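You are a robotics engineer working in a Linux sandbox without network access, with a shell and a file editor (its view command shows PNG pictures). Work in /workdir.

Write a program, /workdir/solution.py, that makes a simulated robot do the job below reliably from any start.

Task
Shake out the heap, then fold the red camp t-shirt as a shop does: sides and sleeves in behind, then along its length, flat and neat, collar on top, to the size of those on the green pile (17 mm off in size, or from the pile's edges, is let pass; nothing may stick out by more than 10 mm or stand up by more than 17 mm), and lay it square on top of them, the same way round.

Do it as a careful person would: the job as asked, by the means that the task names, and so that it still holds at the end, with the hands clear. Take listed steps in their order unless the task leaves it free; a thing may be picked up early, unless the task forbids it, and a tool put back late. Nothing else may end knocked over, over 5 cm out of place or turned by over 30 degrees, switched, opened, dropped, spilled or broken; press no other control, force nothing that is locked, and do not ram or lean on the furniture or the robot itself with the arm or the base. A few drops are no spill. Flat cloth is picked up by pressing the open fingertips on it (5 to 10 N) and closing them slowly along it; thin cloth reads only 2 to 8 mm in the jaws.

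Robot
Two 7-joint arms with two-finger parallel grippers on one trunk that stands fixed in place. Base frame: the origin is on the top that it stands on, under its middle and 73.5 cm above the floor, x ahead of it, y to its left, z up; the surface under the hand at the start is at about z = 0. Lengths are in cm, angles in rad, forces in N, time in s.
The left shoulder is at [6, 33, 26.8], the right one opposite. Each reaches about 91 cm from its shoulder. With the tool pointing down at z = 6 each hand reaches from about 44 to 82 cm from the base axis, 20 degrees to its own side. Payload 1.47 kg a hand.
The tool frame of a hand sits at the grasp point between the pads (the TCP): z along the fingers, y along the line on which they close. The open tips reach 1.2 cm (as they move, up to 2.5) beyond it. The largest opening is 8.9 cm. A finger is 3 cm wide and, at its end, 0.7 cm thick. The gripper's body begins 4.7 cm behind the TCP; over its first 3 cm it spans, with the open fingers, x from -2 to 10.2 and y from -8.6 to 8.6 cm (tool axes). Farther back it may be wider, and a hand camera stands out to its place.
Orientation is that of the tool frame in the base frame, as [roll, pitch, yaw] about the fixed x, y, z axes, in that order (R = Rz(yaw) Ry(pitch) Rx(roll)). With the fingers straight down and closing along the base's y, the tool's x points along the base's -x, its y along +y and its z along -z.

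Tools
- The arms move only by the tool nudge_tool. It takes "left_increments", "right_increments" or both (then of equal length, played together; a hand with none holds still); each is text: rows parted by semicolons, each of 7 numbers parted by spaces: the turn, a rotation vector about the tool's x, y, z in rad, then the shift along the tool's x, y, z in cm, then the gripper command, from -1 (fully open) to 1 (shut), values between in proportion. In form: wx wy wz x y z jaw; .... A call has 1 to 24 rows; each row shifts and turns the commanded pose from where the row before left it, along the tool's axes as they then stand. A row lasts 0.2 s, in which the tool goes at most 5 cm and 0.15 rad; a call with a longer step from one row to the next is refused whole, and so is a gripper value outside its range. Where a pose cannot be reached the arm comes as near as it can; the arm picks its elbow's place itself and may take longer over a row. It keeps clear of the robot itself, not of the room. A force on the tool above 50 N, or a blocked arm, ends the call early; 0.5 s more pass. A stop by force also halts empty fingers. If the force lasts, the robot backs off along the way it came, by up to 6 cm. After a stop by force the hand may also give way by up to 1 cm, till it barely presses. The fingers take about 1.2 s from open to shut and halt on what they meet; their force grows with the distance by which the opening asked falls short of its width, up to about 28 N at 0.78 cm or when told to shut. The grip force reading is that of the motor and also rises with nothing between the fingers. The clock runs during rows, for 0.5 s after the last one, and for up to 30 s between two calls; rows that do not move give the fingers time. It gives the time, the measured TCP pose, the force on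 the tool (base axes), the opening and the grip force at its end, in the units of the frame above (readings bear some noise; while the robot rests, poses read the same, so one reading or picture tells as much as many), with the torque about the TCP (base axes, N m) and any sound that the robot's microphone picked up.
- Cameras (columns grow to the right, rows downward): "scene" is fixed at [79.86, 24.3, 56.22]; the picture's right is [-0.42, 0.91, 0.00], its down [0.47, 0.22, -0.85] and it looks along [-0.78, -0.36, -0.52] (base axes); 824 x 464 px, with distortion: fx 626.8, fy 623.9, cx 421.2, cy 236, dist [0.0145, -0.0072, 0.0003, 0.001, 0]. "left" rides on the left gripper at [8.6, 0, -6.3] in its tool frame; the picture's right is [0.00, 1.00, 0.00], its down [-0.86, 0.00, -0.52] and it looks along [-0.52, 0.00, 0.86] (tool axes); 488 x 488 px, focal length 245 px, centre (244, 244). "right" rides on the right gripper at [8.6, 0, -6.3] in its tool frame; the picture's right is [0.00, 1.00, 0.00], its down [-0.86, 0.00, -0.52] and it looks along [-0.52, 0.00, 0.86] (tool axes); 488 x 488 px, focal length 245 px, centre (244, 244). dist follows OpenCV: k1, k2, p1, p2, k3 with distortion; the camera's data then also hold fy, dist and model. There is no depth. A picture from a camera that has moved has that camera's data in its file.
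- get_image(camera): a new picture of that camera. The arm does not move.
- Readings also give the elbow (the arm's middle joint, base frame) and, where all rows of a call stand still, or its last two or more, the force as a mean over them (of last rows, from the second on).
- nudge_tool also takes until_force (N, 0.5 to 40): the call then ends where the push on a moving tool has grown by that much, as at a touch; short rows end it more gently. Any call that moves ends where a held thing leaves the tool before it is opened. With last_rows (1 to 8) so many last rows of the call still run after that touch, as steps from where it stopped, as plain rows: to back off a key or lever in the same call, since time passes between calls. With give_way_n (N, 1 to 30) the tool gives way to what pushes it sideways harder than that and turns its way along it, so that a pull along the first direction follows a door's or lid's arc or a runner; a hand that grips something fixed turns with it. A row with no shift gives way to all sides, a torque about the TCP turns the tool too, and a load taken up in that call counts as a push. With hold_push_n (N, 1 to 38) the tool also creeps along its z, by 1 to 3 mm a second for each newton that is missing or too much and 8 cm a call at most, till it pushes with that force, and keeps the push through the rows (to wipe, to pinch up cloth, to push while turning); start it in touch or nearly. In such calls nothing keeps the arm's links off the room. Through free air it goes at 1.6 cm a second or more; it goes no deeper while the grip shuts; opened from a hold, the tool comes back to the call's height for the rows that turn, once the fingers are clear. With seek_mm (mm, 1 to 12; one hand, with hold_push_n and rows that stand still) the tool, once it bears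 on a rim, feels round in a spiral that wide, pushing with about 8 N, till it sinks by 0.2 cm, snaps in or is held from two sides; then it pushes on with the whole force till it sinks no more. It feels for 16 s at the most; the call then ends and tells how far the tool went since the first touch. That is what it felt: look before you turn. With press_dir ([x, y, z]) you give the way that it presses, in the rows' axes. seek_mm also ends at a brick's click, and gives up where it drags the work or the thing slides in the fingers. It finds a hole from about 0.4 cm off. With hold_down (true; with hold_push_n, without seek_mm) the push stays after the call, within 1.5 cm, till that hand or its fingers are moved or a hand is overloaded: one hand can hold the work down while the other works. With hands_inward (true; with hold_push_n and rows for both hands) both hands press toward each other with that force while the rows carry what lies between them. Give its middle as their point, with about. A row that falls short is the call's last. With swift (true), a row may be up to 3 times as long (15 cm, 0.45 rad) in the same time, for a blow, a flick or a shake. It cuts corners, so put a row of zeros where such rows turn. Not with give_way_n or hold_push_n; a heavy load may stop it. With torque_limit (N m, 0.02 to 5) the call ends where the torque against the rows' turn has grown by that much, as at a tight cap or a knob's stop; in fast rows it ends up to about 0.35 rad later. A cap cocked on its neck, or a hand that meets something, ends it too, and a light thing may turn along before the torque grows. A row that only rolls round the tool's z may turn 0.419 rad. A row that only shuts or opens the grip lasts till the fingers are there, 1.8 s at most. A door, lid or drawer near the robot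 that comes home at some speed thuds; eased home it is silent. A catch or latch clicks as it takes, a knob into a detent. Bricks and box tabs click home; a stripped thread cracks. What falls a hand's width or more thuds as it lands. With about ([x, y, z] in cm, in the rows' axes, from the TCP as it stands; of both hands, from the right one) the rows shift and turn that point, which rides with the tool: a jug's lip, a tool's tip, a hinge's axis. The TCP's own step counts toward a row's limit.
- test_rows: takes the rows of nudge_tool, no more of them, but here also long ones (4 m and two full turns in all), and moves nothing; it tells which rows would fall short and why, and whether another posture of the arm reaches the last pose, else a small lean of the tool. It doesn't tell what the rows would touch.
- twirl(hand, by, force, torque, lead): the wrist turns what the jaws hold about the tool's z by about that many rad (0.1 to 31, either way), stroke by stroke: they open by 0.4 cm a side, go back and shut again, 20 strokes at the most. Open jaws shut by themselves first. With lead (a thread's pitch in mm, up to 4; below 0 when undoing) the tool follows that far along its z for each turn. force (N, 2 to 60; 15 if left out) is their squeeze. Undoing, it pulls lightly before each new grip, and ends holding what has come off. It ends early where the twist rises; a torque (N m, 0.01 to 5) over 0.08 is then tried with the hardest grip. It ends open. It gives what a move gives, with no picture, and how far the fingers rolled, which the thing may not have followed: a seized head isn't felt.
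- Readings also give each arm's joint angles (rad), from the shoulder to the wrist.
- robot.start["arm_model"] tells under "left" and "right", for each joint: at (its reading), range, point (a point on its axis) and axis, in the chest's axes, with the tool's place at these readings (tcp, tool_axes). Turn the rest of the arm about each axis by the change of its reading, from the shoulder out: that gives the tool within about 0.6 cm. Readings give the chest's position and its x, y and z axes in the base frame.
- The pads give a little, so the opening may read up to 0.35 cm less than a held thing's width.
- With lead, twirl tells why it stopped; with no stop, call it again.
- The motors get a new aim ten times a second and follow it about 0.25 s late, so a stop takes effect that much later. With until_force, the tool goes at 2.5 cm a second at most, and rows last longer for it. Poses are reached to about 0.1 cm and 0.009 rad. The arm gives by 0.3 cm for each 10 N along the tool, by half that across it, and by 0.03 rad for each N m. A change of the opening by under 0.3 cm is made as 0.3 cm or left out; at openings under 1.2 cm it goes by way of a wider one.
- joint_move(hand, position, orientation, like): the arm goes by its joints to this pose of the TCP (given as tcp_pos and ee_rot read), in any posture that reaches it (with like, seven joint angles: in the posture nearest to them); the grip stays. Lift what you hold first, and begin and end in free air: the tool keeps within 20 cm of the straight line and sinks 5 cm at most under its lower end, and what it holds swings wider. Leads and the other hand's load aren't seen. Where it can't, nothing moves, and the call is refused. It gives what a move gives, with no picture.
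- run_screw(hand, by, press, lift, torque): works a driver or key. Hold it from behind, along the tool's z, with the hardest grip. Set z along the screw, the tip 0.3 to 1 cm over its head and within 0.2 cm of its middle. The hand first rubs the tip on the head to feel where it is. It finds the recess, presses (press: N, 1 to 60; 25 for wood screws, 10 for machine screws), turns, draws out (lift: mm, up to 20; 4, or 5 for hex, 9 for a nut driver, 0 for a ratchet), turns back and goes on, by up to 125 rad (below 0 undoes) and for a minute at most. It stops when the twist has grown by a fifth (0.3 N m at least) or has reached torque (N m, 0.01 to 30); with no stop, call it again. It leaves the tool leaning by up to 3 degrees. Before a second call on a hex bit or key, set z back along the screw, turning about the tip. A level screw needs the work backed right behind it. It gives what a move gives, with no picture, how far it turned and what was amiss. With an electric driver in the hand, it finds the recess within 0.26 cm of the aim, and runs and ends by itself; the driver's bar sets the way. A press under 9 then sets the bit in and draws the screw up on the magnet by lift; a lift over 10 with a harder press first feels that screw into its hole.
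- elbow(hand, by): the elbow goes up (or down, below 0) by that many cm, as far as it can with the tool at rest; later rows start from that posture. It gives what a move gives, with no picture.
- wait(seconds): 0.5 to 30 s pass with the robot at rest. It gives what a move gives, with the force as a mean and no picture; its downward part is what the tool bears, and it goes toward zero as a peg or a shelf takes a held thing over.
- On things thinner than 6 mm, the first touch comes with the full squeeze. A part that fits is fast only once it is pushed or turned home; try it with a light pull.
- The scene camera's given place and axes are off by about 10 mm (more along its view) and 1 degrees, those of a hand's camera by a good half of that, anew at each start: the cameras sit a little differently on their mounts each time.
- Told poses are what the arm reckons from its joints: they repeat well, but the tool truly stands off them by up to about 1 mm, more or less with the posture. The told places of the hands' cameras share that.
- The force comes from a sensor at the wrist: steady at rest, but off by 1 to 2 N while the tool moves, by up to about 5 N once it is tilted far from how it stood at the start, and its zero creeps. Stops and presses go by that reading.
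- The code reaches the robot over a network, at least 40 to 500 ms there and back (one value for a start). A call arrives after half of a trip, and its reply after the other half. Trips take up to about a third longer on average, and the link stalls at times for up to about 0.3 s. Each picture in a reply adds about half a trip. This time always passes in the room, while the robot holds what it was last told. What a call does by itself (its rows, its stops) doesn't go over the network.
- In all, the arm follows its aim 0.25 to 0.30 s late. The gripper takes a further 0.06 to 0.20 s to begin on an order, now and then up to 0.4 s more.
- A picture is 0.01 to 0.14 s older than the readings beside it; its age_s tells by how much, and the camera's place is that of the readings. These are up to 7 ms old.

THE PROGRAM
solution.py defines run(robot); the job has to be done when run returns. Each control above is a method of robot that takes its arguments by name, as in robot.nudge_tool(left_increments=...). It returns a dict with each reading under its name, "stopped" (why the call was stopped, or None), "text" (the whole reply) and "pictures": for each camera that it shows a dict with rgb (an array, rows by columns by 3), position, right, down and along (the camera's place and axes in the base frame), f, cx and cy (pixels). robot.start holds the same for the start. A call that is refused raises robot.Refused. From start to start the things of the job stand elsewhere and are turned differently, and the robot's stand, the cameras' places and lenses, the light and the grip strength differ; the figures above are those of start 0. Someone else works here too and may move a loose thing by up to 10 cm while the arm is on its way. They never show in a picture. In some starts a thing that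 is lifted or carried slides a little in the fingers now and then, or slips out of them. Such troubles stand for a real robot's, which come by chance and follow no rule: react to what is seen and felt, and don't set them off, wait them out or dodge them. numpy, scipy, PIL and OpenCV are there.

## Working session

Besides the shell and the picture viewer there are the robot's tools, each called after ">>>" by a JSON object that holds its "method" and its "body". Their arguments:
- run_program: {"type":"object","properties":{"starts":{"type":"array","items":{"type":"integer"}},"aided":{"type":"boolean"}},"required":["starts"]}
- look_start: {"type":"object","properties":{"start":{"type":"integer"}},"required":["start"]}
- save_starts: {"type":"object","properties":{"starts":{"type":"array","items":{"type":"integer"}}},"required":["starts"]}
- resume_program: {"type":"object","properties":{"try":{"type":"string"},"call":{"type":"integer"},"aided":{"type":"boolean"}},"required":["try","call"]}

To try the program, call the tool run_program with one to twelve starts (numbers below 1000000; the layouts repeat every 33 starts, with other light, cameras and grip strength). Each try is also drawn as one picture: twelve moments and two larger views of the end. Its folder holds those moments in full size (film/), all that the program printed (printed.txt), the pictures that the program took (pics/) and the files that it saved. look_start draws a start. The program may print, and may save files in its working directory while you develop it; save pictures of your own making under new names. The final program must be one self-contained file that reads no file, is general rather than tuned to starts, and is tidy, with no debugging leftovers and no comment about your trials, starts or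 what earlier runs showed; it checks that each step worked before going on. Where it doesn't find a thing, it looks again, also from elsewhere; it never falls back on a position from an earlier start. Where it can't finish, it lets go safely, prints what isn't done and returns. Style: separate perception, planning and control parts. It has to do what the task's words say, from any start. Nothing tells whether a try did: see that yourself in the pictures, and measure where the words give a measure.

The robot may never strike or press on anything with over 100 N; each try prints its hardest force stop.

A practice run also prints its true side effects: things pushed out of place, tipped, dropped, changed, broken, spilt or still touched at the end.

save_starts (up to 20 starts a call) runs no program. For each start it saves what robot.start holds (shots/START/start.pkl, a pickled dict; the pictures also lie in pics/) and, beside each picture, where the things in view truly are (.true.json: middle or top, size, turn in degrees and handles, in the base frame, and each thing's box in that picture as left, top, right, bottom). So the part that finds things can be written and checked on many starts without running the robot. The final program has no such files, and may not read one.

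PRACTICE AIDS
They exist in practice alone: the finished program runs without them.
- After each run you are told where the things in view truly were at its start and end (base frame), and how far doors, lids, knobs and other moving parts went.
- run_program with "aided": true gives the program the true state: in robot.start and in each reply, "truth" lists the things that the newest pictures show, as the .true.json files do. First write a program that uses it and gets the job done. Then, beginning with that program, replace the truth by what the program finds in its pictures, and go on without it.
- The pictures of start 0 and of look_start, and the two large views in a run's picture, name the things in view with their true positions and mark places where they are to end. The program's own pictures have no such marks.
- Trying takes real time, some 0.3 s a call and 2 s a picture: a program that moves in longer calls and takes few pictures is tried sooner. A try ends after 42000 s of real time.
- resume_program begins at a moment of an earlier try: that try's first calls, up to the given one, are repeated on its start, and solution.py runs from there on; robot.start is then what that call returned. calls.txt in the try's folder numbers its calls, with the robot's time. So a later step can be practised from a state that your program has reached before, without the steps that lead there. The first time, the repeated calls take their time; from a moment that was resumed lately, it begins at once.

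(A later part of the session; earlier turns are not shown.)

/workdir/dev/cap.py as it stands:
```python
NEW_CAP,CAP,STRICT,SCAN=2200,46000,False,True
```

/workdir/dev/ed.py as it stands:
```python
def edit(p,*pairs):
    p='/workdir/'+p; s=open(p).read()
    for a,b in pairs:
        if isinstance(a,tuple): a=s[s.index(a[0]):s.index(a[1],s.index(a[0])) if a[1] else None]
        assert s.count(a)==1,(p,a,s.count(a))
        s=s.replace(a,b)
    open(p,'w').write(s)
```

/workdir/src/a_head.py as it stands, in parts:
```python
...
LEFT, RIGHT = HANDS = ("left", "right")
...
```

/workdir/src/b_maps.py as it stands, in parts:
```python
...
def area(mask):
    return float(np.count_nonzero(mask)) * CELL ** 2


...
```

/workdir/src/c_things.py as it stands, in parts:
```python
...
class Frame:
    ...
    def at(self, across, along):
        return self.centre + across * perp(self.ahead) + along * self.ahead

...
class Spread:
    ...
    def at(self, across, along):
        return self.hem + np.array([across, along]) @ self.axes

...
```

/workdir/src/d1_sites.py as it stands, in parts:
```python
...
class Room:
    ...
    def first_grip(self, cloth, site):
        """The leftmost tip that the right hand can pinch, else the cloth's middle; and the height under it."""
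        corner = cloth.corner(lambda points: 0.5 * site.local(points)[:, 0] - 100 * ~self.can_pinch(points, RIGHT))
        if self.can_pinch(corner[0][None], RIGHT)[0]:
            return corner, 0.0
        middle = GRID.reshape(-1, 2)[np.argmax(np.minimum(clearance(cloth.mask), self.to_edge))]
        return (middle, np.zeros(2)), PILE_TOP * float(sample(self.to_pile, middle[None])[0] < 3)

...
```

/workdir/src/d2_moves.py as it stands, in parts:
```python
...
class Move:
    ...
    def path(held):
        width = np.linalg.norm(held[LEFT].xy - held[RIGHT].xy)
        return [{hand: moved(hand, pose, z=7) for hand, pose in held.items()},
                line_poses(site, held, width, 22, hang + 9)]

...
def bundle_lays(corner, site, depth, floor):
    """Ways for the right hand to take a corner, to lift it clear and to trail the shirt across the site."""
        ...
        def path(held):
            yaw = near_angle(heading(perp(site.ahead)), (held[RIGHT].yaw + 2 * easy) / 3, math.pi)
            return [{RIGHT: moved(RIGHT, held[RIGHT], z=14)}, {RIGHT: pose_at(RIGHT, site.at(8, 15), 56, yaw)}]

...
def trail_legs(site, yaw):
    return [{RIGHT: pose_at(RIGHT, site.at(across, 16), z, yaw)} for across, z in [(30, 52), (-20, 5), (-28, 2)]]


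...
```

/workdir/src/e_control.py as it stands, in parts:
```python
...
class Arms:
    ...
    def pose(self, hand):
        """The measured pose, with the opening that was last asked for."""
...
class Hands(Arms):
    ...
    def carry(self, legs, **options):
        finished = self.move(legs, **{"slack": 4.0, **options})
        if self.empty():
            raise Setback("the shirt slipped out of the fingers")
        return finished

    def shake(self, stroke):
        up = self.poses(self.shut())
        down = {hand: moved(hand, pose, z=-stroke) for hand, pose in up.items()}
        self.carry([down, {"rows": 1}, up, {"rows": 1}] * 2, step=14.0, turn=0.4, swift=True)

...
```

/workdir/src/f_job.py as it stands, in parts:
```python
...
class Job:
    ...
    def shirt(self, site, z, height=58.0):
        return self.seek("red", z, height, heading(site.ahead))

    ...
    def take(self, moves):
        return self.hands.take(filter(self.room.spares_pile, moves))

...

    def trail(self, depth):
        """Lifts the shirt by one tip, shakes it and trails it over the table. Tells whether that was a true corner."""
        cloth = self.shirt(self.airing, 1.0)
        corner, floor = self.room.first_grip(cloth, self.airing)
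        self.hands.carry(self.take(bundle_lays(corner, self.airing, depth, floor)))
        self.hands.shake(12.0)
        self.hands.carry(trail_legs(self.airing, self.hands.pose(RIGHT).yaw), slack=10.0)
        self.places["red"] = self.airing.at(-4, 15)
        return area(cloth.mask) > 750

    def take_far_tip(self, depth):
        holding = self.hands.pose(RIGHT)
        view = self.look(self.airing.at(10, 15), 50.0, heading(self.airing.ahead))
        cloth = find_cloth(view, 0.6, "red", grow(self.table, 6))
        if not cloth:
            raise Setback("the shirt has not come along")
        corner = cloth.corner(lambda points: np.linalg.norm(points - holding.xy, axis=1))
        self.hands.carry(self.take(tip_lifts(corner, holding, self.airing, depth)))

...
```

View /workdir/dev/m.png

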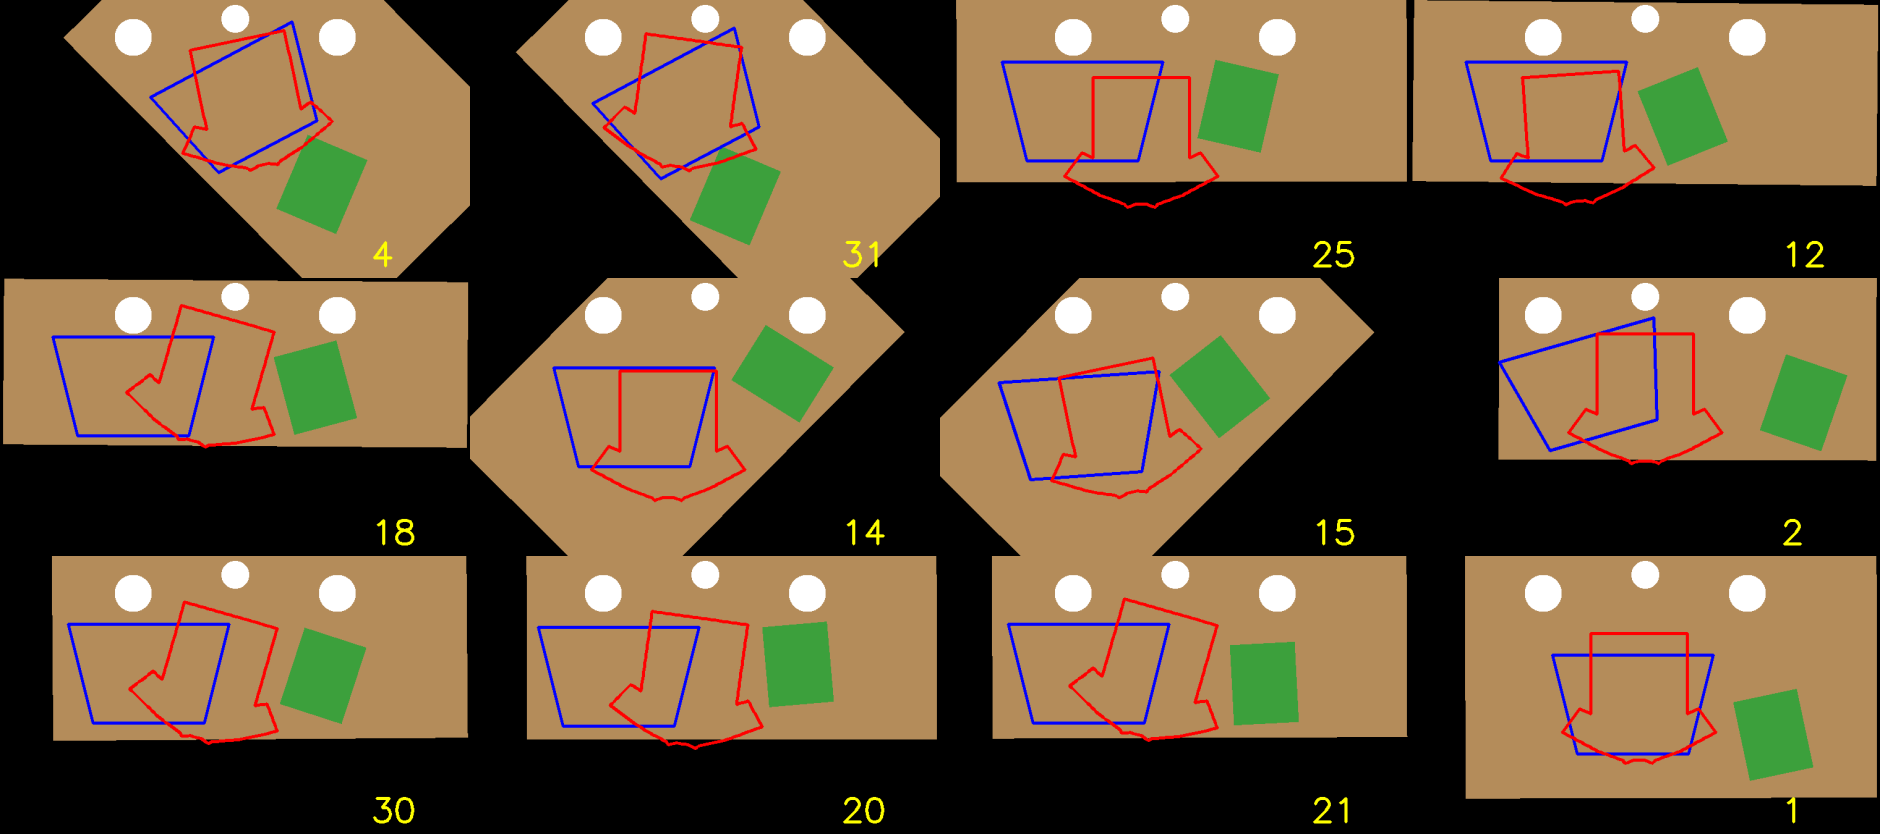

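```bash
cd /workdir && cat > /tmp/e.py <<'EOF'
import sys; sys.path.insert(0,'/workdir/dev')
from ed import edit
edit('src/f_job.py',
(('    def trail(self, depth):','    def take_far_tip'),
'''    def trail(self, depth):
        """Lifts the shirt by its leftmost tip, shakes it and trails it, which swaps its sides.

        Tells whether once is enough: that tip was a true corner, and the sides were not known to be right.
        """
        cloth = self.shirt(self.airing, 1.0)
        corner, floor = self.room.first_grip(cloth, self.airing)
        enough = area(cloth.mask) > 750 and not self.spread
        self.hands.carry(self.take(bundle_lays(corner, self.airing, depth, floor)))
        self.places["red"], self.spread = self.airing.at(-4, 15), None
        self.hands.shake(12.0)
        self.hands.carry(trail_legs(self.airing, self.hands.pose(RIGHT).yaw), slack=10.0)
        return enough

'''))
EOF
python3 /tmp/e.py && echo 'NEW_CAP,CAP,STRICT,SCAN=5200,46000,False,True' > dev/cap.py && ./mk.sh dev/spy.py dev/wrap.py dev/cap.py && cd /tmp/m && for n in 8 31 4 25 14 18; do python3 /workdir/dev/mock.py $n; echo $n $(grep '##' log.txt | grep -v 'cm off' | grep -v 'laid out'); done; cd /workdir; python3 dev/reg.py '031_*' | tail -5
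```

```text
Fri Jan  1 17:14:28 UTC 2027
8 ## The red shirt lies folded on the green pile.
31 ## Starting again: the arms do not reach ## The red shirt lies folded on the green pile.
4 ## The red shirt lies folded on the green pile.
25 ## The red shirt lies folded on the green pile.
14 ## The red shirt lies folded on the green pile.
18 ## The red shirt lies folded on the green pile.
031_start47 | pile a368 p104 17.9x21.3 e[ 0.2 -0.5] -1.0 | pile a371 p101 17.9x21.4 e[ 0.3 -0.5] -0.9
031_start51 | pile a363 p109 17.6x21.2 e[ 0.1 -0.4] -1.1 | pile a364 p108 17.7x21.3 e[ 0.1 -0.3] -1.0
031_start58 | pile a370 p102 17.9x21.4 e[ 0.  -0.6] -0.9 | pile a371 p101 17.9x21.5 e[ 0.  -0.6] -0.8 | packet#216 a456 p78 24.1x21.3
031_start62 | pile a367 p101 17.8x21.2 e[ 0.3 -0.6] -0.7 | pile a367 p101 17.8x21.3 e[ 0.3 -0.6] -0.4
031_start64 | pile a365 p104 17.8x21.2 e[ 0.4 -0.4] -0.0 | pile a365 p105 17.7x21.1 e[ 0.4 -0.4] -0.1
```

>>> {"method": "run_program", "body": {"starts": [70,97,91,78,84,81,96,68,67,72,87,86], "aided": true}}

```text
start 70: the program ran to its end; ended at 273 s after 218 calls; force stops 0; side effects: none; picture: runs/035_start70/film.png
truly, at the start (base frame, cm): red camp t-shirt middle [22.4, -2.4, 2.9], its own corners (two of the hem, then the upper outer ends) [[22.7, 3.5, 0.1], [25.0, -2.5, 0.1], [28.9, -8.3, 0.2], [16.6, 2.5, 0.1]], the middle of its top edge [24.4, -7.9, 1.7], 21% lying open; folded green t-shirt middle [53.6, 28.0, 4.0], turned 67.0 degrees; folded green t-shirt middle [53.6, 27.6, 1.9], turned 64.0 degrees; shirt board middle [53.8, 27.6, 0.5], turned 66.0 degrees
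truly, at the end (base frame, cm): red camp t-shirt middle [21.6, -3.5, 0.6], its own corners (two of the hem, then the upper outer ends) [[-0.4, 14.5, 1.3], [26.2, 2.9, 0.2], [20.0, -26.7, 0.7], [33.1, 16.0, 0.7]], the middle of its top edge [36.8, -9.7, 0.2], 62% lying open; folded green t-shirt middle [53.6, 28.0, 4.0], turned 67.0 degrees; folded green t-shirt middle [53.6, 27.6, 1.9], turned 64.0 degrees; shirt board middle [53.8, 27.6, 0.5], turned 66.0 degrees

start 97: the program ran to its end; ended at 573 s after 217 calls; force stops 0; side effects: camp tee is still touched; picture: runs/035_start97/film.png
truly, at the start (base frame, cm): red camp t-shirt middle [18.6, -10.9, 2.9], its own corners (two of the hem, then the upper outer ends) [[17.2, -5.2, 0.1], [21.2, -10.2, 0.1], [26.6, -14.6, 0.2], [11.7, -7.9, 0.1]], the middle of its top edge [22.2, -15.6, 1.7], 20% lying open; folded green t-shirt middle [57.3, 9.7, 4.0], turned 67.0 degrees; folded green t-shirt middle [57.3, 9.3, 1.9], turned 65.0 degrees; shirt board middle [57.4, 9.3, 0.5], turned 66.0 degrees
truly, at the end (base frame, cm): red camp t-shirt middle [20.3, -14.7, 1.1], its own corners (two of the hem, then the upper outer ends) [[17.5, 4.9, 0.2], [7.0, 4.5, 0.6], [32.4, -13.9, 0.3], [35.2, -19.3, 0.2]], the middle of its top edge [21.7, -36.8, 0.7], 46% lying open

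start 91: the program ran to its end; ended at 565 s after 279 calls; force stops 0; side effects: none; picture: runs/035_start91/film.png
truly, at the start (base frame, cm): red camp t-shirt middle [27.2, -12.3, 2.9], its own corners (two of the hem, then the upper outer ends) [[23.3, -8.0, 0.1], [29.1, -10.6, 0.1], [36.0, -12.0, 0.2], [19.7, -12.9, 0.1]], the middle of its top edge [32.5, -14.9, 1.7], 20% lying open; folded green t-shirt middle [28.3, 20.3, 4.0], turned 77.0 degrees; folded green t-shirt middle [28.5, 20.2, 1.9], turned 74.0 degrees; shirt board middle [28.5, 20.0, 0.5], turned 76.0 degrees
truly, at the end (base frame, cm): red camp t-shirt middle [41.6, -5.5, -0.3], its own corners (two of the hem, then the upper outer ends) [[23.8, -26.4, 1.6], [19.1, 4.4, 1.7], [48.1, 17.2, 0.9], [54.4, -25.7, -5.4]], the middle of its top edge [54.2, 0.1, -7.2], 79% lying open; folded green t-shirt middle [28.3, 20.3, 4.0], turned 77.0 degrees; folded green t-shirt middle [28.5, 20.2, 1.9], turned 74.0 degrees; shirt board middle [28.5, 20.0, 0.5], turned 76.0 degrees

start 78: the program ran to its end; ended at 592 s after 252 calls; force stops 0; side effects: none; picture: runs/035_start78/film.png
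truly, at the start (base frame, cm): red camp t-shirt middle [30.2, -16.5, 2.9], its own corners (two of the hem, then the upper outer ends) [[25.1, -13.6, 0.1], [31.4, -14.2, 0.1], [38.4, -13.4, 0.2], [23.2, -19.4, 0.1]], the middle of its top edge [36.0, -17.3, 1.7], 21% lying open; folded green t-shirt middle [31.6, 12.1, 4.0], turned 112.0 degrees; folded green t-shirt middle [31.9, 11.8, 1.9], turned 110.0 degrees; shirt board middle [32.0, 11.9, 0.5], turned 111.0 degrees
truly, at the end (base frame, cm): red camp t-shirt middle [38.0, -18.1, 0.3], its own corners (two of the hem, then the upper outer ends) [[19.0, -37.1, 1.1], [18.5, -10.7, 1.6], [42.9, 6.9, 0.3], [53.5, -39.8, 0.5]], the middle of its top edge [55.0, -13.7, -2.7], 89% lying open; folded green t-shirt middle [30.6, 14.4, 4.0], turned 117.0 degrees; folded green t-shirt middle [30.9, 14.4, 1.9], turned 114.0 degrees; shirt board middle [30.9, 14.2, 0.5], turned 115.0 degrees

start 84: the program ran to its end; ended at 595 s after 279 calls; force stops 0; side effects: none; picture: runs/035_start84/film.png
truly, at the start (base frame, cm): red camp t-shirt middle [22.6, -14.3, 2.9], its own corners (two of the hem, then the upper outer ends) [[19.0, -9.7, 0.1], [24.6, -12.7, 0.1], [31.4, -14.6, 0.2], [15.0, -14.4, 0.1]], the middle of its top edge [27.7, -17.3, 1.7], 21% lying open; folded green t-shirt middle [29.4, 25.9, 4.0], turned 105.0 degrees; folded green t-shirt middle [29.5, 25.0, 1.9], turned 102.0 degrees; shirt board middle [29.8, 25.7, 0.5], turned 104.0 degrees
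truly, at the end (base frame, cm): red camp t-shirt middle [31.7, -3.6, 0.7], its own corners (two of the hem, then the upper outer ends) [[11.4, 4.8, 1.4], [14.2, 9.0, 1.7], [38.2, -15.1, 2.1], [42.0, -3.3, 2.1]], the middle of its top edge [49.1, -12.8, -0.2], 49% lying open; folded green t-shirt middle [29.4, 26.0, 4.0], turned 105.0 degrees; folded green t-shirt middle [29.5, 25.1, 1.9], turned 102.0 degrees; shirt board middle [29.8, 25.8, 0.5], turned 104.0 degrees

start 81: the program ran to its end; ended at 656 s after 302 calls; force stops 0; side effects: none; picture: runs/035_start81/film.png
truly, at the start (base frame, cm): red camp t-shirt middle [46.1, -11.7, 2.9], its own corners (two of the hem, then the upper outer ends) [[40.6, -13.5, 0.1], [45.3, -9.3, 0.1], [49.4, -3.5, 0.2], [43.6, -18.8, 0.1]], the middle of its top edge [50.6, -7.9, 1.7], 20% lying open; folded green t-shirt middle [29.1, 14.4, 4.0], turned 128.0 degrees; folded green t-shirt middle [29.0, 14.7, 1.9], turned 125.0 degrees; shirt board middle [29.5, 14.3, 0.5], turned 127.0 degrees
truly, at the end (base frame, cm): red camp t-shirt middle [28.9, 15.1, 6.4], its own corners (two of the hem, then the upper outer ends) [[25.9, 10.9, 5.5], [25.0, 14.4, 5.8], [22.1, 13.3, 5.4], [23.3, 15.0, 7.0]], the middle of its top edge [19.0, 7.6, 4.2], 29% lying open; folded green t-shirt middle [29.1, 14.4, 4.0], turned 128.0 degrees; folded green t-shirt middle [29.0, 14.7, 1.9], turned 125.0 degrees; shirt board middle [29.5, 14.3, 0.5], turned 127.0 degrees

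start 96: the program ran to its end; ended at 573 s after 267 calls; force stops 0; side effects: none; picture: runs/035_start96/film.png
truly, at the start (base frame, cm): red camp t-shirt middle [28.7, -1.7, 2.9], its own corners (two of the hem, then the upper outer ends) [[24.5, 2.5, 0.1], [30.5, 0.2, 0.1], [37.4, -0.7, 0.2], [21.2, -2.7, 0.1]], the middle of its top edge [34.1, -3.9, 1.7], 20% lying open; folded green t-shirt middle [32.7, 28.4, 4.0], turned 72.0 degrees; folded green t-shirt middle [32.9, 27.9, 1.9], turned 69.0 degrees; shirt board middle [32.9, 28.1, 0.5], turned 71.0 degrees
truly, at the end (base frame, cm): red camp t-shirt middle [21.1, -28.3, 1.0], its own corners (two of the hem, then the upper outer ends) [[15.8, -44.4, 3.2], [26.7, -49.3, 0.2], [35.3, -16.3, 0.7], [32.7, -25.2, 1.0]], the middle of its top edge [13.7, -8.5, 0.8], 44% lying open; folded green t-shirt middle [32.7, 28.4, 4.0], turned 72.0 degrees; folded green t-shirt middle [32.9, 27.9, 1.9], turned 69.0 degrees; shirt board middle [32.9, 28.1, 0.5], turned 71.0 degrees

start 68: the program ran to its end; ended at 429 s after 218 calls; force stops 0; side effects: none; picture: runs/035_start68/film.png
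truly, at the start (base frame, cm): red camp t-shirt middle [24.4, 7.3, 2.9], its own corners (two of the hem, then the upper outer ends) [[18.7, 8.7, 0.1], [25.0, 9.8, 0.1], [31.5, 12.6, 0.2], [18.6, 2.6, 0.1]], the middle of its top edge [30.3, 8.2, 1.7], 21% lying open; folded green t-shirt middle [34.3, 51.2, 4.0], turned 71.0 degrees; folded green t-shirt middle [34.4, 50.6, 1.9], turned 68.0 degrees; shirt board middle [34.4, 50.8, 0.5], turned 69.0 degrees
truly, at the end (base frame, cm): red camp t-shirt middle [34.9, 51.0, 6.3], its own corners (two of the hem, then the upper outer ends) [[29.8, 49.8, 5.9], [31.3, 51.7, 6.5], [30.3, 49.8, 6.4], [31.5, 57.0, 6.3]], the middle of its top edge [24.5, 54.8, 5.2], 29% lying open; folded green t-shirt middle [34.3, 51.2, 4.0], turned 71.0 degrees; shirt board middle [34.4, 50.8, 0.5], turned 69.0 degrees

start 67: the program ran to its end; ended at 505 s after 233 calls; force stops 0; side effects: none; picture: runs/035_start67/film.png
truly, at the start (base frame, cm): red camp t-shirt middle [49.4, -4.7, 2.9], its own corners (two of the hem, then the upper outer ends) [[43.9, -2.6, 0.1], [50.2, -2.2, 0.1], [57.0, -0.2, 0.2], [43.0, -8.7, 0.1]], the middle of its top edge [55.3, -4.4, 1.7], 20% lying open; folded green t-shirt middle [51.8, 41.4, 4.0], turned 102.0 degrees; folded green t-shirt middle [51.9, 40.5, 1.9], turned 99.0 degrees; shirt board middle [52.2, 41.2, 0.5], turned 100.0 degrees
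truly, at the end (base frame, cm): red camp t-shirt middle [52.4, 40.9, 6.3], its own corners (two of the hem, then the upper outer ends) [[49.5, 37.7, 6.2], [47.3, 45.5, 5.7], [49.8, 39.4, 5.2], [47.2, 44.0, 6.2]], the middle of its top edge [41.8, 37.0, 5.2], 29% lying open; folded green t-shirt middle [51.9, 41.4, 4.0], turned 102.0 degrees; folded green t-shirt middle [51.9, 40.5, 1.9], turned 99.0 degrees; shirt board middle [52.2, 41.2, 0.5], turned 100.0 degrees

start 72: the program ran to its end; ended at 424 s after 233 calls; force stops 0; side effects: none; picture: runs/035_start72/film.png
truly, at the start (base frame, cm): red camp t-shirt middle [53.3, -2.2, 2.9], its own corners (two of the hem, then the upper outer ends) [[47.8, -0.4, 0.1], [54.1, 0.2, 0.1], [60.8, 2.4, 0.2], [47.1, -6.5, 0.1]], the middle of its top edge [59.2, -1.8, 1.7], 20% lying open; folded green t-shirt middle [50.2, 41.6, 4.0], turned 104.0 degrees; folded green t-shirt middle [50.3, 40.6, 1.9], turned 101.0 degrees; shirt board middle [50.5, 41.3, 0.5], turned 102.0 degrees
truly, at the end (base frame, cm): red camp t-shirt middle [50.6, 41.6, 6.4], its own corners (two of the hem, then the upper outer ends) [[46.0, 37.1, 5.8], [48.1, 41.9, 5.5], [46.0, 43.5, 5.6], [51.0, 45.4, 7.4]], the middle of its top edge [38.4, 38.1, 4.3], 26% lying open; folded green t-shirt middle [50.2, 41.6, 4.0], turned 104.0 degrees; folded green t-shirt middle [50.3, 40.6, 1.9], turned 101.0 degrees; shirt board middle [50.6, 41.3, 0.5], turned 102.0 degrees

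start 87: the program ran to its end; ended at 483 s after 241 calls; force stops 0; side effects: none; picture: runs/035_start87/film.png
truly, at the start (base frame, cm): red camp t-shirt middle [28.4, 1.3, 2.9], its own corners (two of the hem, then the upper outer ends) [[22.6, 2.0, 0.1], [28.7, 3.9, 0.1], [34.8, 7.4, 0.2], [23.2, -4.1, 0.1]], the middle of its top edge [34.1, 2.9, 1.7], 20% lying open; folded green t-shirt middle [35.2, 28.8, 4.0], turned 93.0 degrees; folded green t-shirt middle [35.3, 28.4, 1.9], turned 90.0 degrees; shirt board middle [35.5, 28.5, 0.5], turned 91.0 degrees
truly, at the end (base frame, cm): red camp t-shirt middle [36.2, 28.5, 6.1], its own corners (two of the hem, then the upper outer ends) [[31.5, 25.7, 5.5], [30.5, 30.2, 5.9], [31.2, 38.6, 5.8], [34.0, 30.2, 6.5]], the middle of its top edge [23.3, 27.4, 4.1], 29% lying open; folded green t-shirt middle [35.3, 28.8, 4.0], turned 93.0 degrees; folded green t-shirt middle [35.3, 28.4, 1.9], turned 90.0 degrees; shirt board middle [35.5, 28.5, 0.5], turned 91.0 degrees

start 86: the program ran to its end; ended at 532 s after 233 calls; force stops 0; side effects: none; picture: runs/035_start86/film.png
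truly, at the start (base frame, cm): red camp t-shirt middle [21.1, -5.6, 2.9], its own corners (two of the hem, then the upper outer ends) [[16.8, -1.6, 0.1], [22.8, -3.6, 0.1], [29.9, -4.3, 0.2], [13.7, -6.9, 0.1]], the middle of its top edge [26.7, -7.6, 1.7], 20% lying open; folded green t-shirt middle [29.0, 30.0, 4.0], turned 95.0 degrees; folded green t-shirt middle [28.9, 29.4, 1.9], turned 92.0 degrees; shirt board middle [29.3, 29.7, 0.5], turned 94.0 degrees
truly, at the end (base frame, cm): red camp t-shirt middle [19.5, -30.9, 1.1], its own corners (two of the hem, then the upper outer ends) [[13.4, -58.4, 0.5], [30.5, -34.2, 0.2], [15.6, -7.6, 0.4], [30.0, -29.6, 0.5]], the middle of its top edge [23.7, -17.2, 0.2], 39% lying open; folded green t-shirt middle [29.0, 30.0, 4.0], turned 95.0 degrees; folded green t-shirt middle [28.9, 29.4, 1.9], turned 92.0 degrees; shirt board middle [29.3, 29.7, 0.5], turned 94.0 degrees
```

```bash
cd /workdir; for d in runs/035_*; do echo "== $d $(grep -o 'real=[0-9]*' $d/log.txt | tail -1)"; awk '/^\[/{n=$1} /^##/{print "   ",n,$0}' $d/log.txt | cut -c1-190; done; python3 dev/geo.py '035_*'
```

```text
== runs/035_start67 real=4933
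    [98] ## laid out: 0.99 of the outline is in place, sleeves 0.38, length 1.027
    [112] ## laid out: 0.99 of the outline is in place, sleeves 0.99, length 1.007
    [126] ## the first side: 0.8 cm off
    [139] ## the width: 0.1 cm off
    [140] ## the width: 0.0 cm off
    [158] ## the size: 1.6 cm off
    [158] ## an edge: 0.6 cm off
    [174] ## the size: 3.3 cm off
    [174] ## an edge: 1.3 cm off
    [174] ## the place on the pile: 21.6 cm off
    [226] ## the size: 3.6 cm off
    [226] ## an edge: 1.0 cm off
    [226] ## the place on the pile: 21.9 cm off
    [233] ## The red shirt lies folded on the green pile.
== runs/035_start68 real=4272
    [83] ## laid out: 1.00 of the outline is in place, sleeves 0.75, length 1.041
    [97] ## laid out: 1.00 of the outline is in place, sleeves 0.98, length 1.024
    [111] ## the first side: 1.8 cm off
    [124] ## the width: 1.2 cm off
    [125] ## the width: 1.2 cm off
    [143] ## the size: 0.5 cm off
    [143] ## an edge: 0.4 cm off
    [159] ## the size: 0.6 cm off
    [159] ## an edge: 0.5 cm off
    [159] ## the place on the pile: 0.8 cm off
    [211] ## the size: 0.5 cm off
    [211] ## an edge: 0.4 cm off
    [211] ## the place on the pile: 0.6 cm off
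    [218] ## The red shirt lies folded on the green pile.
== runs/035_start70 real=1864
    [61] ## Starting again: the shirt would come to lie on its back
    [67] ## Starting again: the arms do not reach
    [73] ## Starting again: the arms do not reach
    [79] ## Starting again: the arms do not reach
    [85] ## Starting again: the arms do not reach
    [91] ## Starting again: the arms do not reach
    [97] ## Starting again: the arms do not reach
    [103] ## Starting again: the arms do not reach
    [109] ## Starting again: the arms do not reach
    [115] ## Starting again: the arms do not reach
    [121] ## Starting again: the arms do not reach
    [127] ## Starting again: the arms do not reach
    [133] ## Starting again: the arms do not reach
    [139] ## Starting again: the arms do not reach
    [140] ## Not done: the red shirt does not lie neatly folded on the green pile.
== runs/035_start72 real=4554
    [98] ## laid out: 0.99 of the outline is in place, sleeves 0.67, length 1.037
    [112] ## laid out: 0.99 of the outline is in place, sleeves 0.92, length 1.014
    [126] ## the first side: 1.8 cm off
    [139] ## the width: 2.1 cm off
    [140] ## the width: 2.1 cm off
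    [158] ## the size: 2.1 cm off
    [158] ## an edge: 0.2 cm off
    [174] ## the size: 1.3 cm off
    [174] ## an edge: 0.4 cm off
    [174] ## the place on the pile: 1.8 cm off
    [226] ## the size: 1.7 cm off
    [226] ## an edge: 0.5 cm off
    [226] ## the place on the pile: 1.6 cm off
    [233] ## The red shirt lies folded on the green pile.
== runs/035_start78 real=6818
    [57] ## Starting again: stopped in row 3 (left hand): the arm was blocked (arm near the other arm); the commanded pose is now the measured one
    [89] ## Starting again: the shirt would come to lie on its back
    [118] ## Starting again: the shirt has not come open
    [151] ## Starting again: the shirt slipped out of the fingers
    [235] ## laid out: 0.93 of the outline is in place, sleeves 0.28, length 1.022
    [249] ## laid out: 0.91 of the outline is in place, sleeves 0.93, length 0.951
    [249] ## Starting again: the shirt does not lie flat
    [250] ## CAP
== runs/035_start81 real=6725
    [61] ## Starting again: the shirt has not come open
    [138] ## laid out: 1.00 of the outline is in place, sleeves 0.37, length 1.032
    [152] ## laid out: 0.98 of the outline is in place, sleeves 0.96, length 0.977
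    [152] ## Starting again: the shirt does not lie flat
    [227] ## laid out: 1.00 of the outline is in place, sleeves 0.61, length 1.039
    [241] ## laid out: 0.99 of the outline is in place, sleeves 1.00, length 1.014
    [255] ## the first side: 1.8 cm off
    [268] ## the width: 1.1 cm off
    [269] ## the width: 1.2 cm off
    [285] ## the size: 1.4 cm off
    [285] ## an edge: 0.3 cm off
    [301] ## the size: 1.3 cm off
    [301] ## an edge: 0.4 cm off
    [301] ## Starting again: the shirt does not cover the pile
    [302] ## CAP
== runs/035_start84 real=5126
    [46] ## Starting again: the arms do not reach
    [115] ## Starting again: the shirt lies on its back
    [179] ## laid out: 1.00 of the outline is in place, sleeves 0.82, length 1.033
    [193] ## laid out: 1.00 of the outline is in place, sleeves 0.99, length 1.013
    [213] ## the first side: 2.2 cm off
    [226] ## the width: 1.6 cm off
    [226] ## Starting again: the arms do not reach
    [229] ## Starting again: the arms do not reach
    [232] ## Starting again: the arms do not reach
    [235] ## Starting again: the arms do not reach
    [238] ## Starting again: the arms do not reach
    [241] ## Starting again: the arms do not reach
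    [244] ## Starting again: the arms do not reach
    [247] ## Starting again: the arms do not reach
    [250] ## Starting again: the arms do not reach
    [253] ## Starting again: the arms do not reach
    [256] ## Starting again: the arms do not reach
    [259] ## Starting again: the arms do not reach
    [260] ## Not done: the red shirt does not lie neatly folded on the green pile.
== runs/035_start86 real=6499
    [62] ## Starting again: the shirt would come to lie on its back
    [127] ## laid out: 1.00 of the outline is in place, sleeves 0.67, length 1.036
    [141] ## laid out: 0.98 of the outline is in place, sleeves 0.75, length 0.986
    [141] ## Starting again: the shirt does not lie flat
    [183] ## Starting again: the shirt has not come open
    [228] ## Starting again: the shirt has not come open
    [229] ## CAP
== runs/035_start87 real=4957
    [98] ## laid out: 1.00 of the outline is in place, sleeves 0.51, length 1.036
    [112] ## laid out: 1.00 of the outline is in place, sleeves 1.00, length 1.015
    [131] ## the first side: 1.4 cm off
    [144] ## the width: 1.2 cm off
    [145] ## the width: 1.2 cm off
    [163] ## the size: 1.1 cm off
    [163] ## an edge: 1.3 cm off
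    [179] ## the size: 0.9 cm off
    [179] ## an edge: 1.1 cm off
    [179] ## the place on the pile: 2.1 cm off
    [231] ## the size: 1.5 cm off
    [231] ## an edge: 1.3 cm off
    [231] ## the place on the pile: 1.7 cm off
    [238] ## The red shirt lies folded on the green pile.
== runs/035_start91 real=5961
    [80] ## Starting again: the hem does not lie free
    [145] ## laid out: 1.00 of the outline is in place, sleeves 0.39, length 1.038
    [159] ## laid out: 1.00 of the outline is in place, sleeves 0.56, length 1.012
    [173] ## laid out: 1.00 of the outline is in place, sleeves 0.40, length 1.012
    [173] ## Starting again: the shirt does not lie flat
    [249] ## laid out: 1.00 of the outline is in place, sleeves 0.47, length 1.038
    [263] ## laid out: 1.00 of the outline is in place, sleeves 0.60, length 1.025
    [277] ## laid out: 0.95 of the outline is in place, sleeves 0.38, length 1.010
    [277] ## Starting again: the shirt does not lie flat
    [278] ## CAP
== runs/035_start96 real=6102
    [59] ## Starting again: the shirt would come to lie on its back
    [86] ## Starting again: the shirt would come to lie on its back
    [151] ## laid out: 1.00 of the outline is in place, sleeves 0.57, length 1.034
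    [165] ## laid out: 1.00 of the outline is in place, sleeves 0.89, length 0.997
    [181] ## the first side: 1.9 cm off
    [194] ## the width: 1.7 cm off
    [195] ## the width: 1.7 cm off
    [214] ## the size: 1.1 cm off
    [214] ## an edge: 0.2 cm off
    [218] ## Starting again: the left hand did not reach its place
    [263] ## Starting again: the shirt has not come open
    [264] ## CAP
== runs/035_start97 real=6527
    [58] ## Starting again: stopped in row 5 (left hand): the arm was blocked (hand on the robot's body); the commanded pose is now the measured one
    [129] ## laid out: 0.99 of the outline is in place, sleeves 0.53, length 1.030
    [130] ## Starting again: the arms do not reach
    [170] ## Starting again: stopped in row 4 (left hand): the arm was blocked (hand on the robot's body); the commanded pose is now the measured one
    [216] ## Starting again: the shirt would come to lie on its back
    [217] ## CAP
035_start67
    strip#139 z3.0 L42.3 w[19.  18.7 18.2 18.7] neck[-0.5 20.9]
    packet#158 z4.0 19.4x24.7
    packet#174 z9.7 20.6x19.3 off[-0.5 -0.1] -90deg edges R-1.0 L-0.1 collar0.2 fold-1.2
    packet#226 z8.5 21.5x19.0 off[-0.4 -0.1] -89deg edges R-0.7 L-0.1 collar-0.1 fold-0.7
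035_start68
    strip#124 z3.1 L42.5 w[16.7 17.4 17.2 17.7] neck[-0.7 20.9]
    packet#143 z4.4 18.2x23.0
    packet#159 z9.6 17.9x22.0 off[-0.1 -0.2] -3deg edges R0.0 L-0.6 collar-0.1 fold-0.8
    packet#211 z8.3 18.0x22.6 off[-0.1 -0.2] -3deg edges R0.0 L-0.5 collar-0.1 fold-0.4
035_start72
    packet#158 z4.5 16.6x22.5
    packet#174 z9.8 17.3x21.4 off[-0.5 -1.1] -2deg edges R-0.0 L-1.3 collar-0.7 fold-1.5
    packet#226 z8.7 16.9x22.1 off[-0.4 -1. ] -3deg edges R0.2 L-1.3 collar-0.9 fold-1.0
035_start81
    strip#268 z2.6 L42.3 w[16.8 16.9 17.4 17.8] neck[ 1.3 21.2]
    packet#285 z4.1 17.3x23.6
    packet#301 z8.7 17.5x22.5 off[ 0.4 -0.7] -2deg edges R0.5 L-0.3 collar-1.2 fold-0.8
035_start87
    strip#144 z2.7 L42.5 w[17.6 17.2 16.8 16.9] neck[ 0.6 21.1]
    packet#163 z3.8 17.9x23.7
    packet#179 z8.9 18.7x23.3 off[-0.4 -0.1] -10deg edges R-0.3 L0.0 collar-0.2 fold-0.2
    packet#231 z8.2 18.7x24.0 off[-0.4 -0.3] -8deg edges R-0.1 L0.6 collar-0.7 fold0.1
035_start96
    packet#214 z3.6 17.7x23.7
```

```bash
cd /workdir && python3 dev/sv.py 5 035_67:90:226 035_68:80:211 035_72:90:226
```

```text
(no output)
```

View /workdir/dev/m.png

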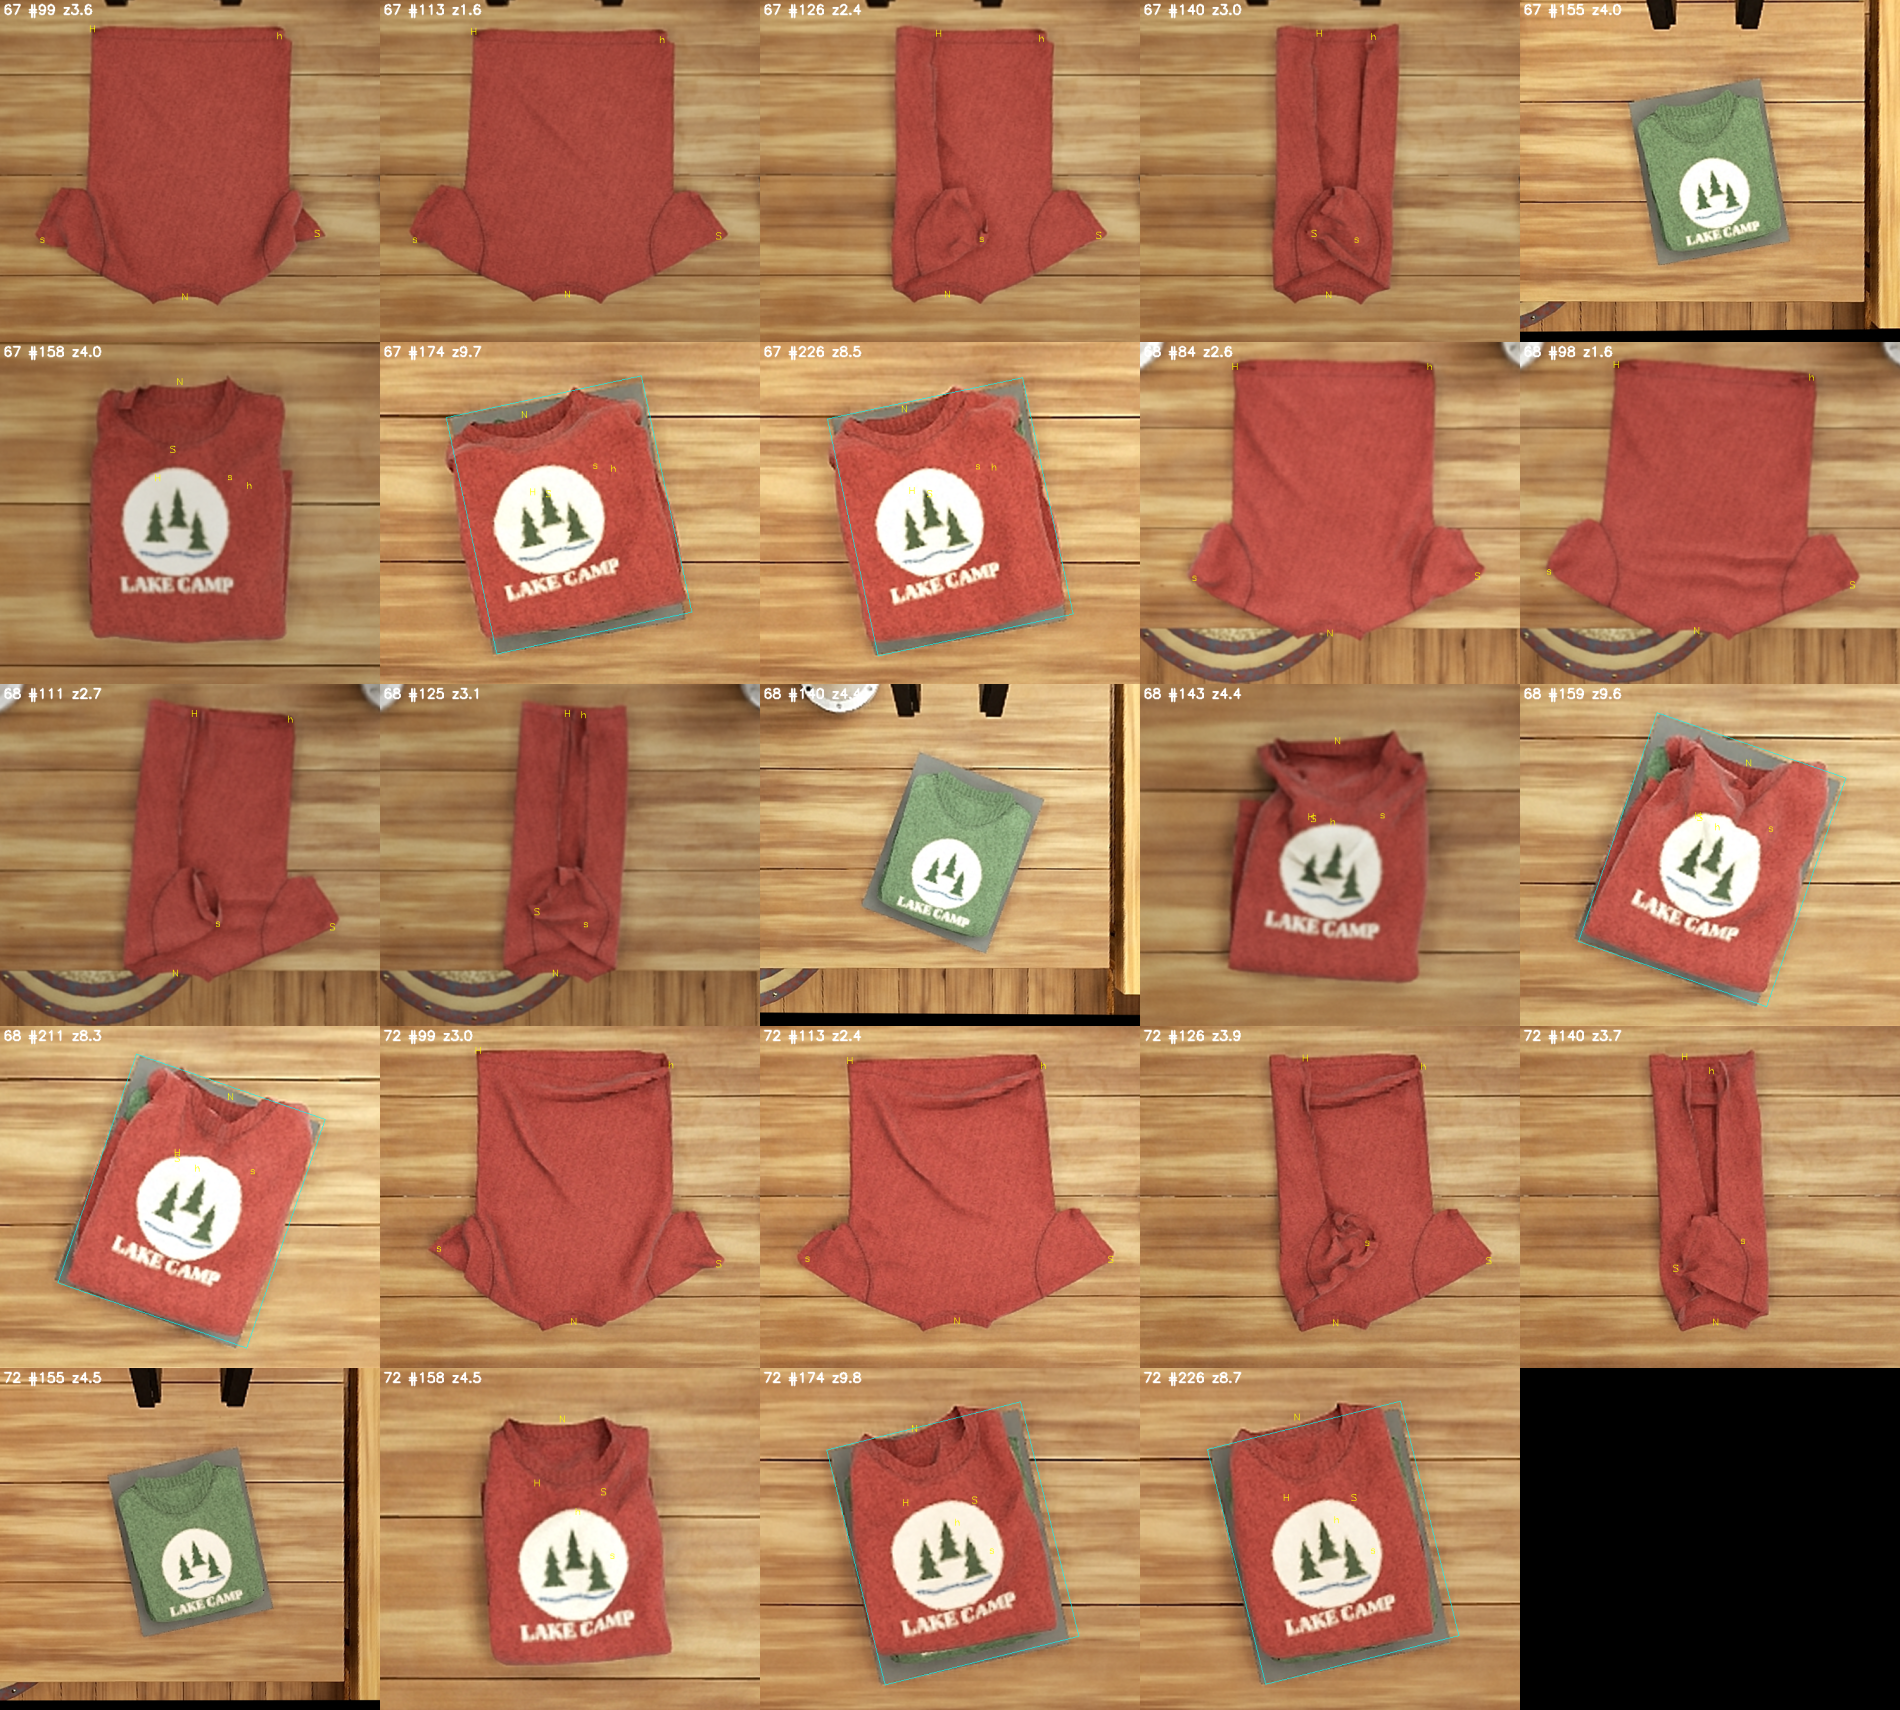

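```bash
cd /workdir && python3 dev/sv.py 6 035_81:130:301 035_87:90:231 035_96:145:225 035_84:175:230
```

```text
(no output)
```

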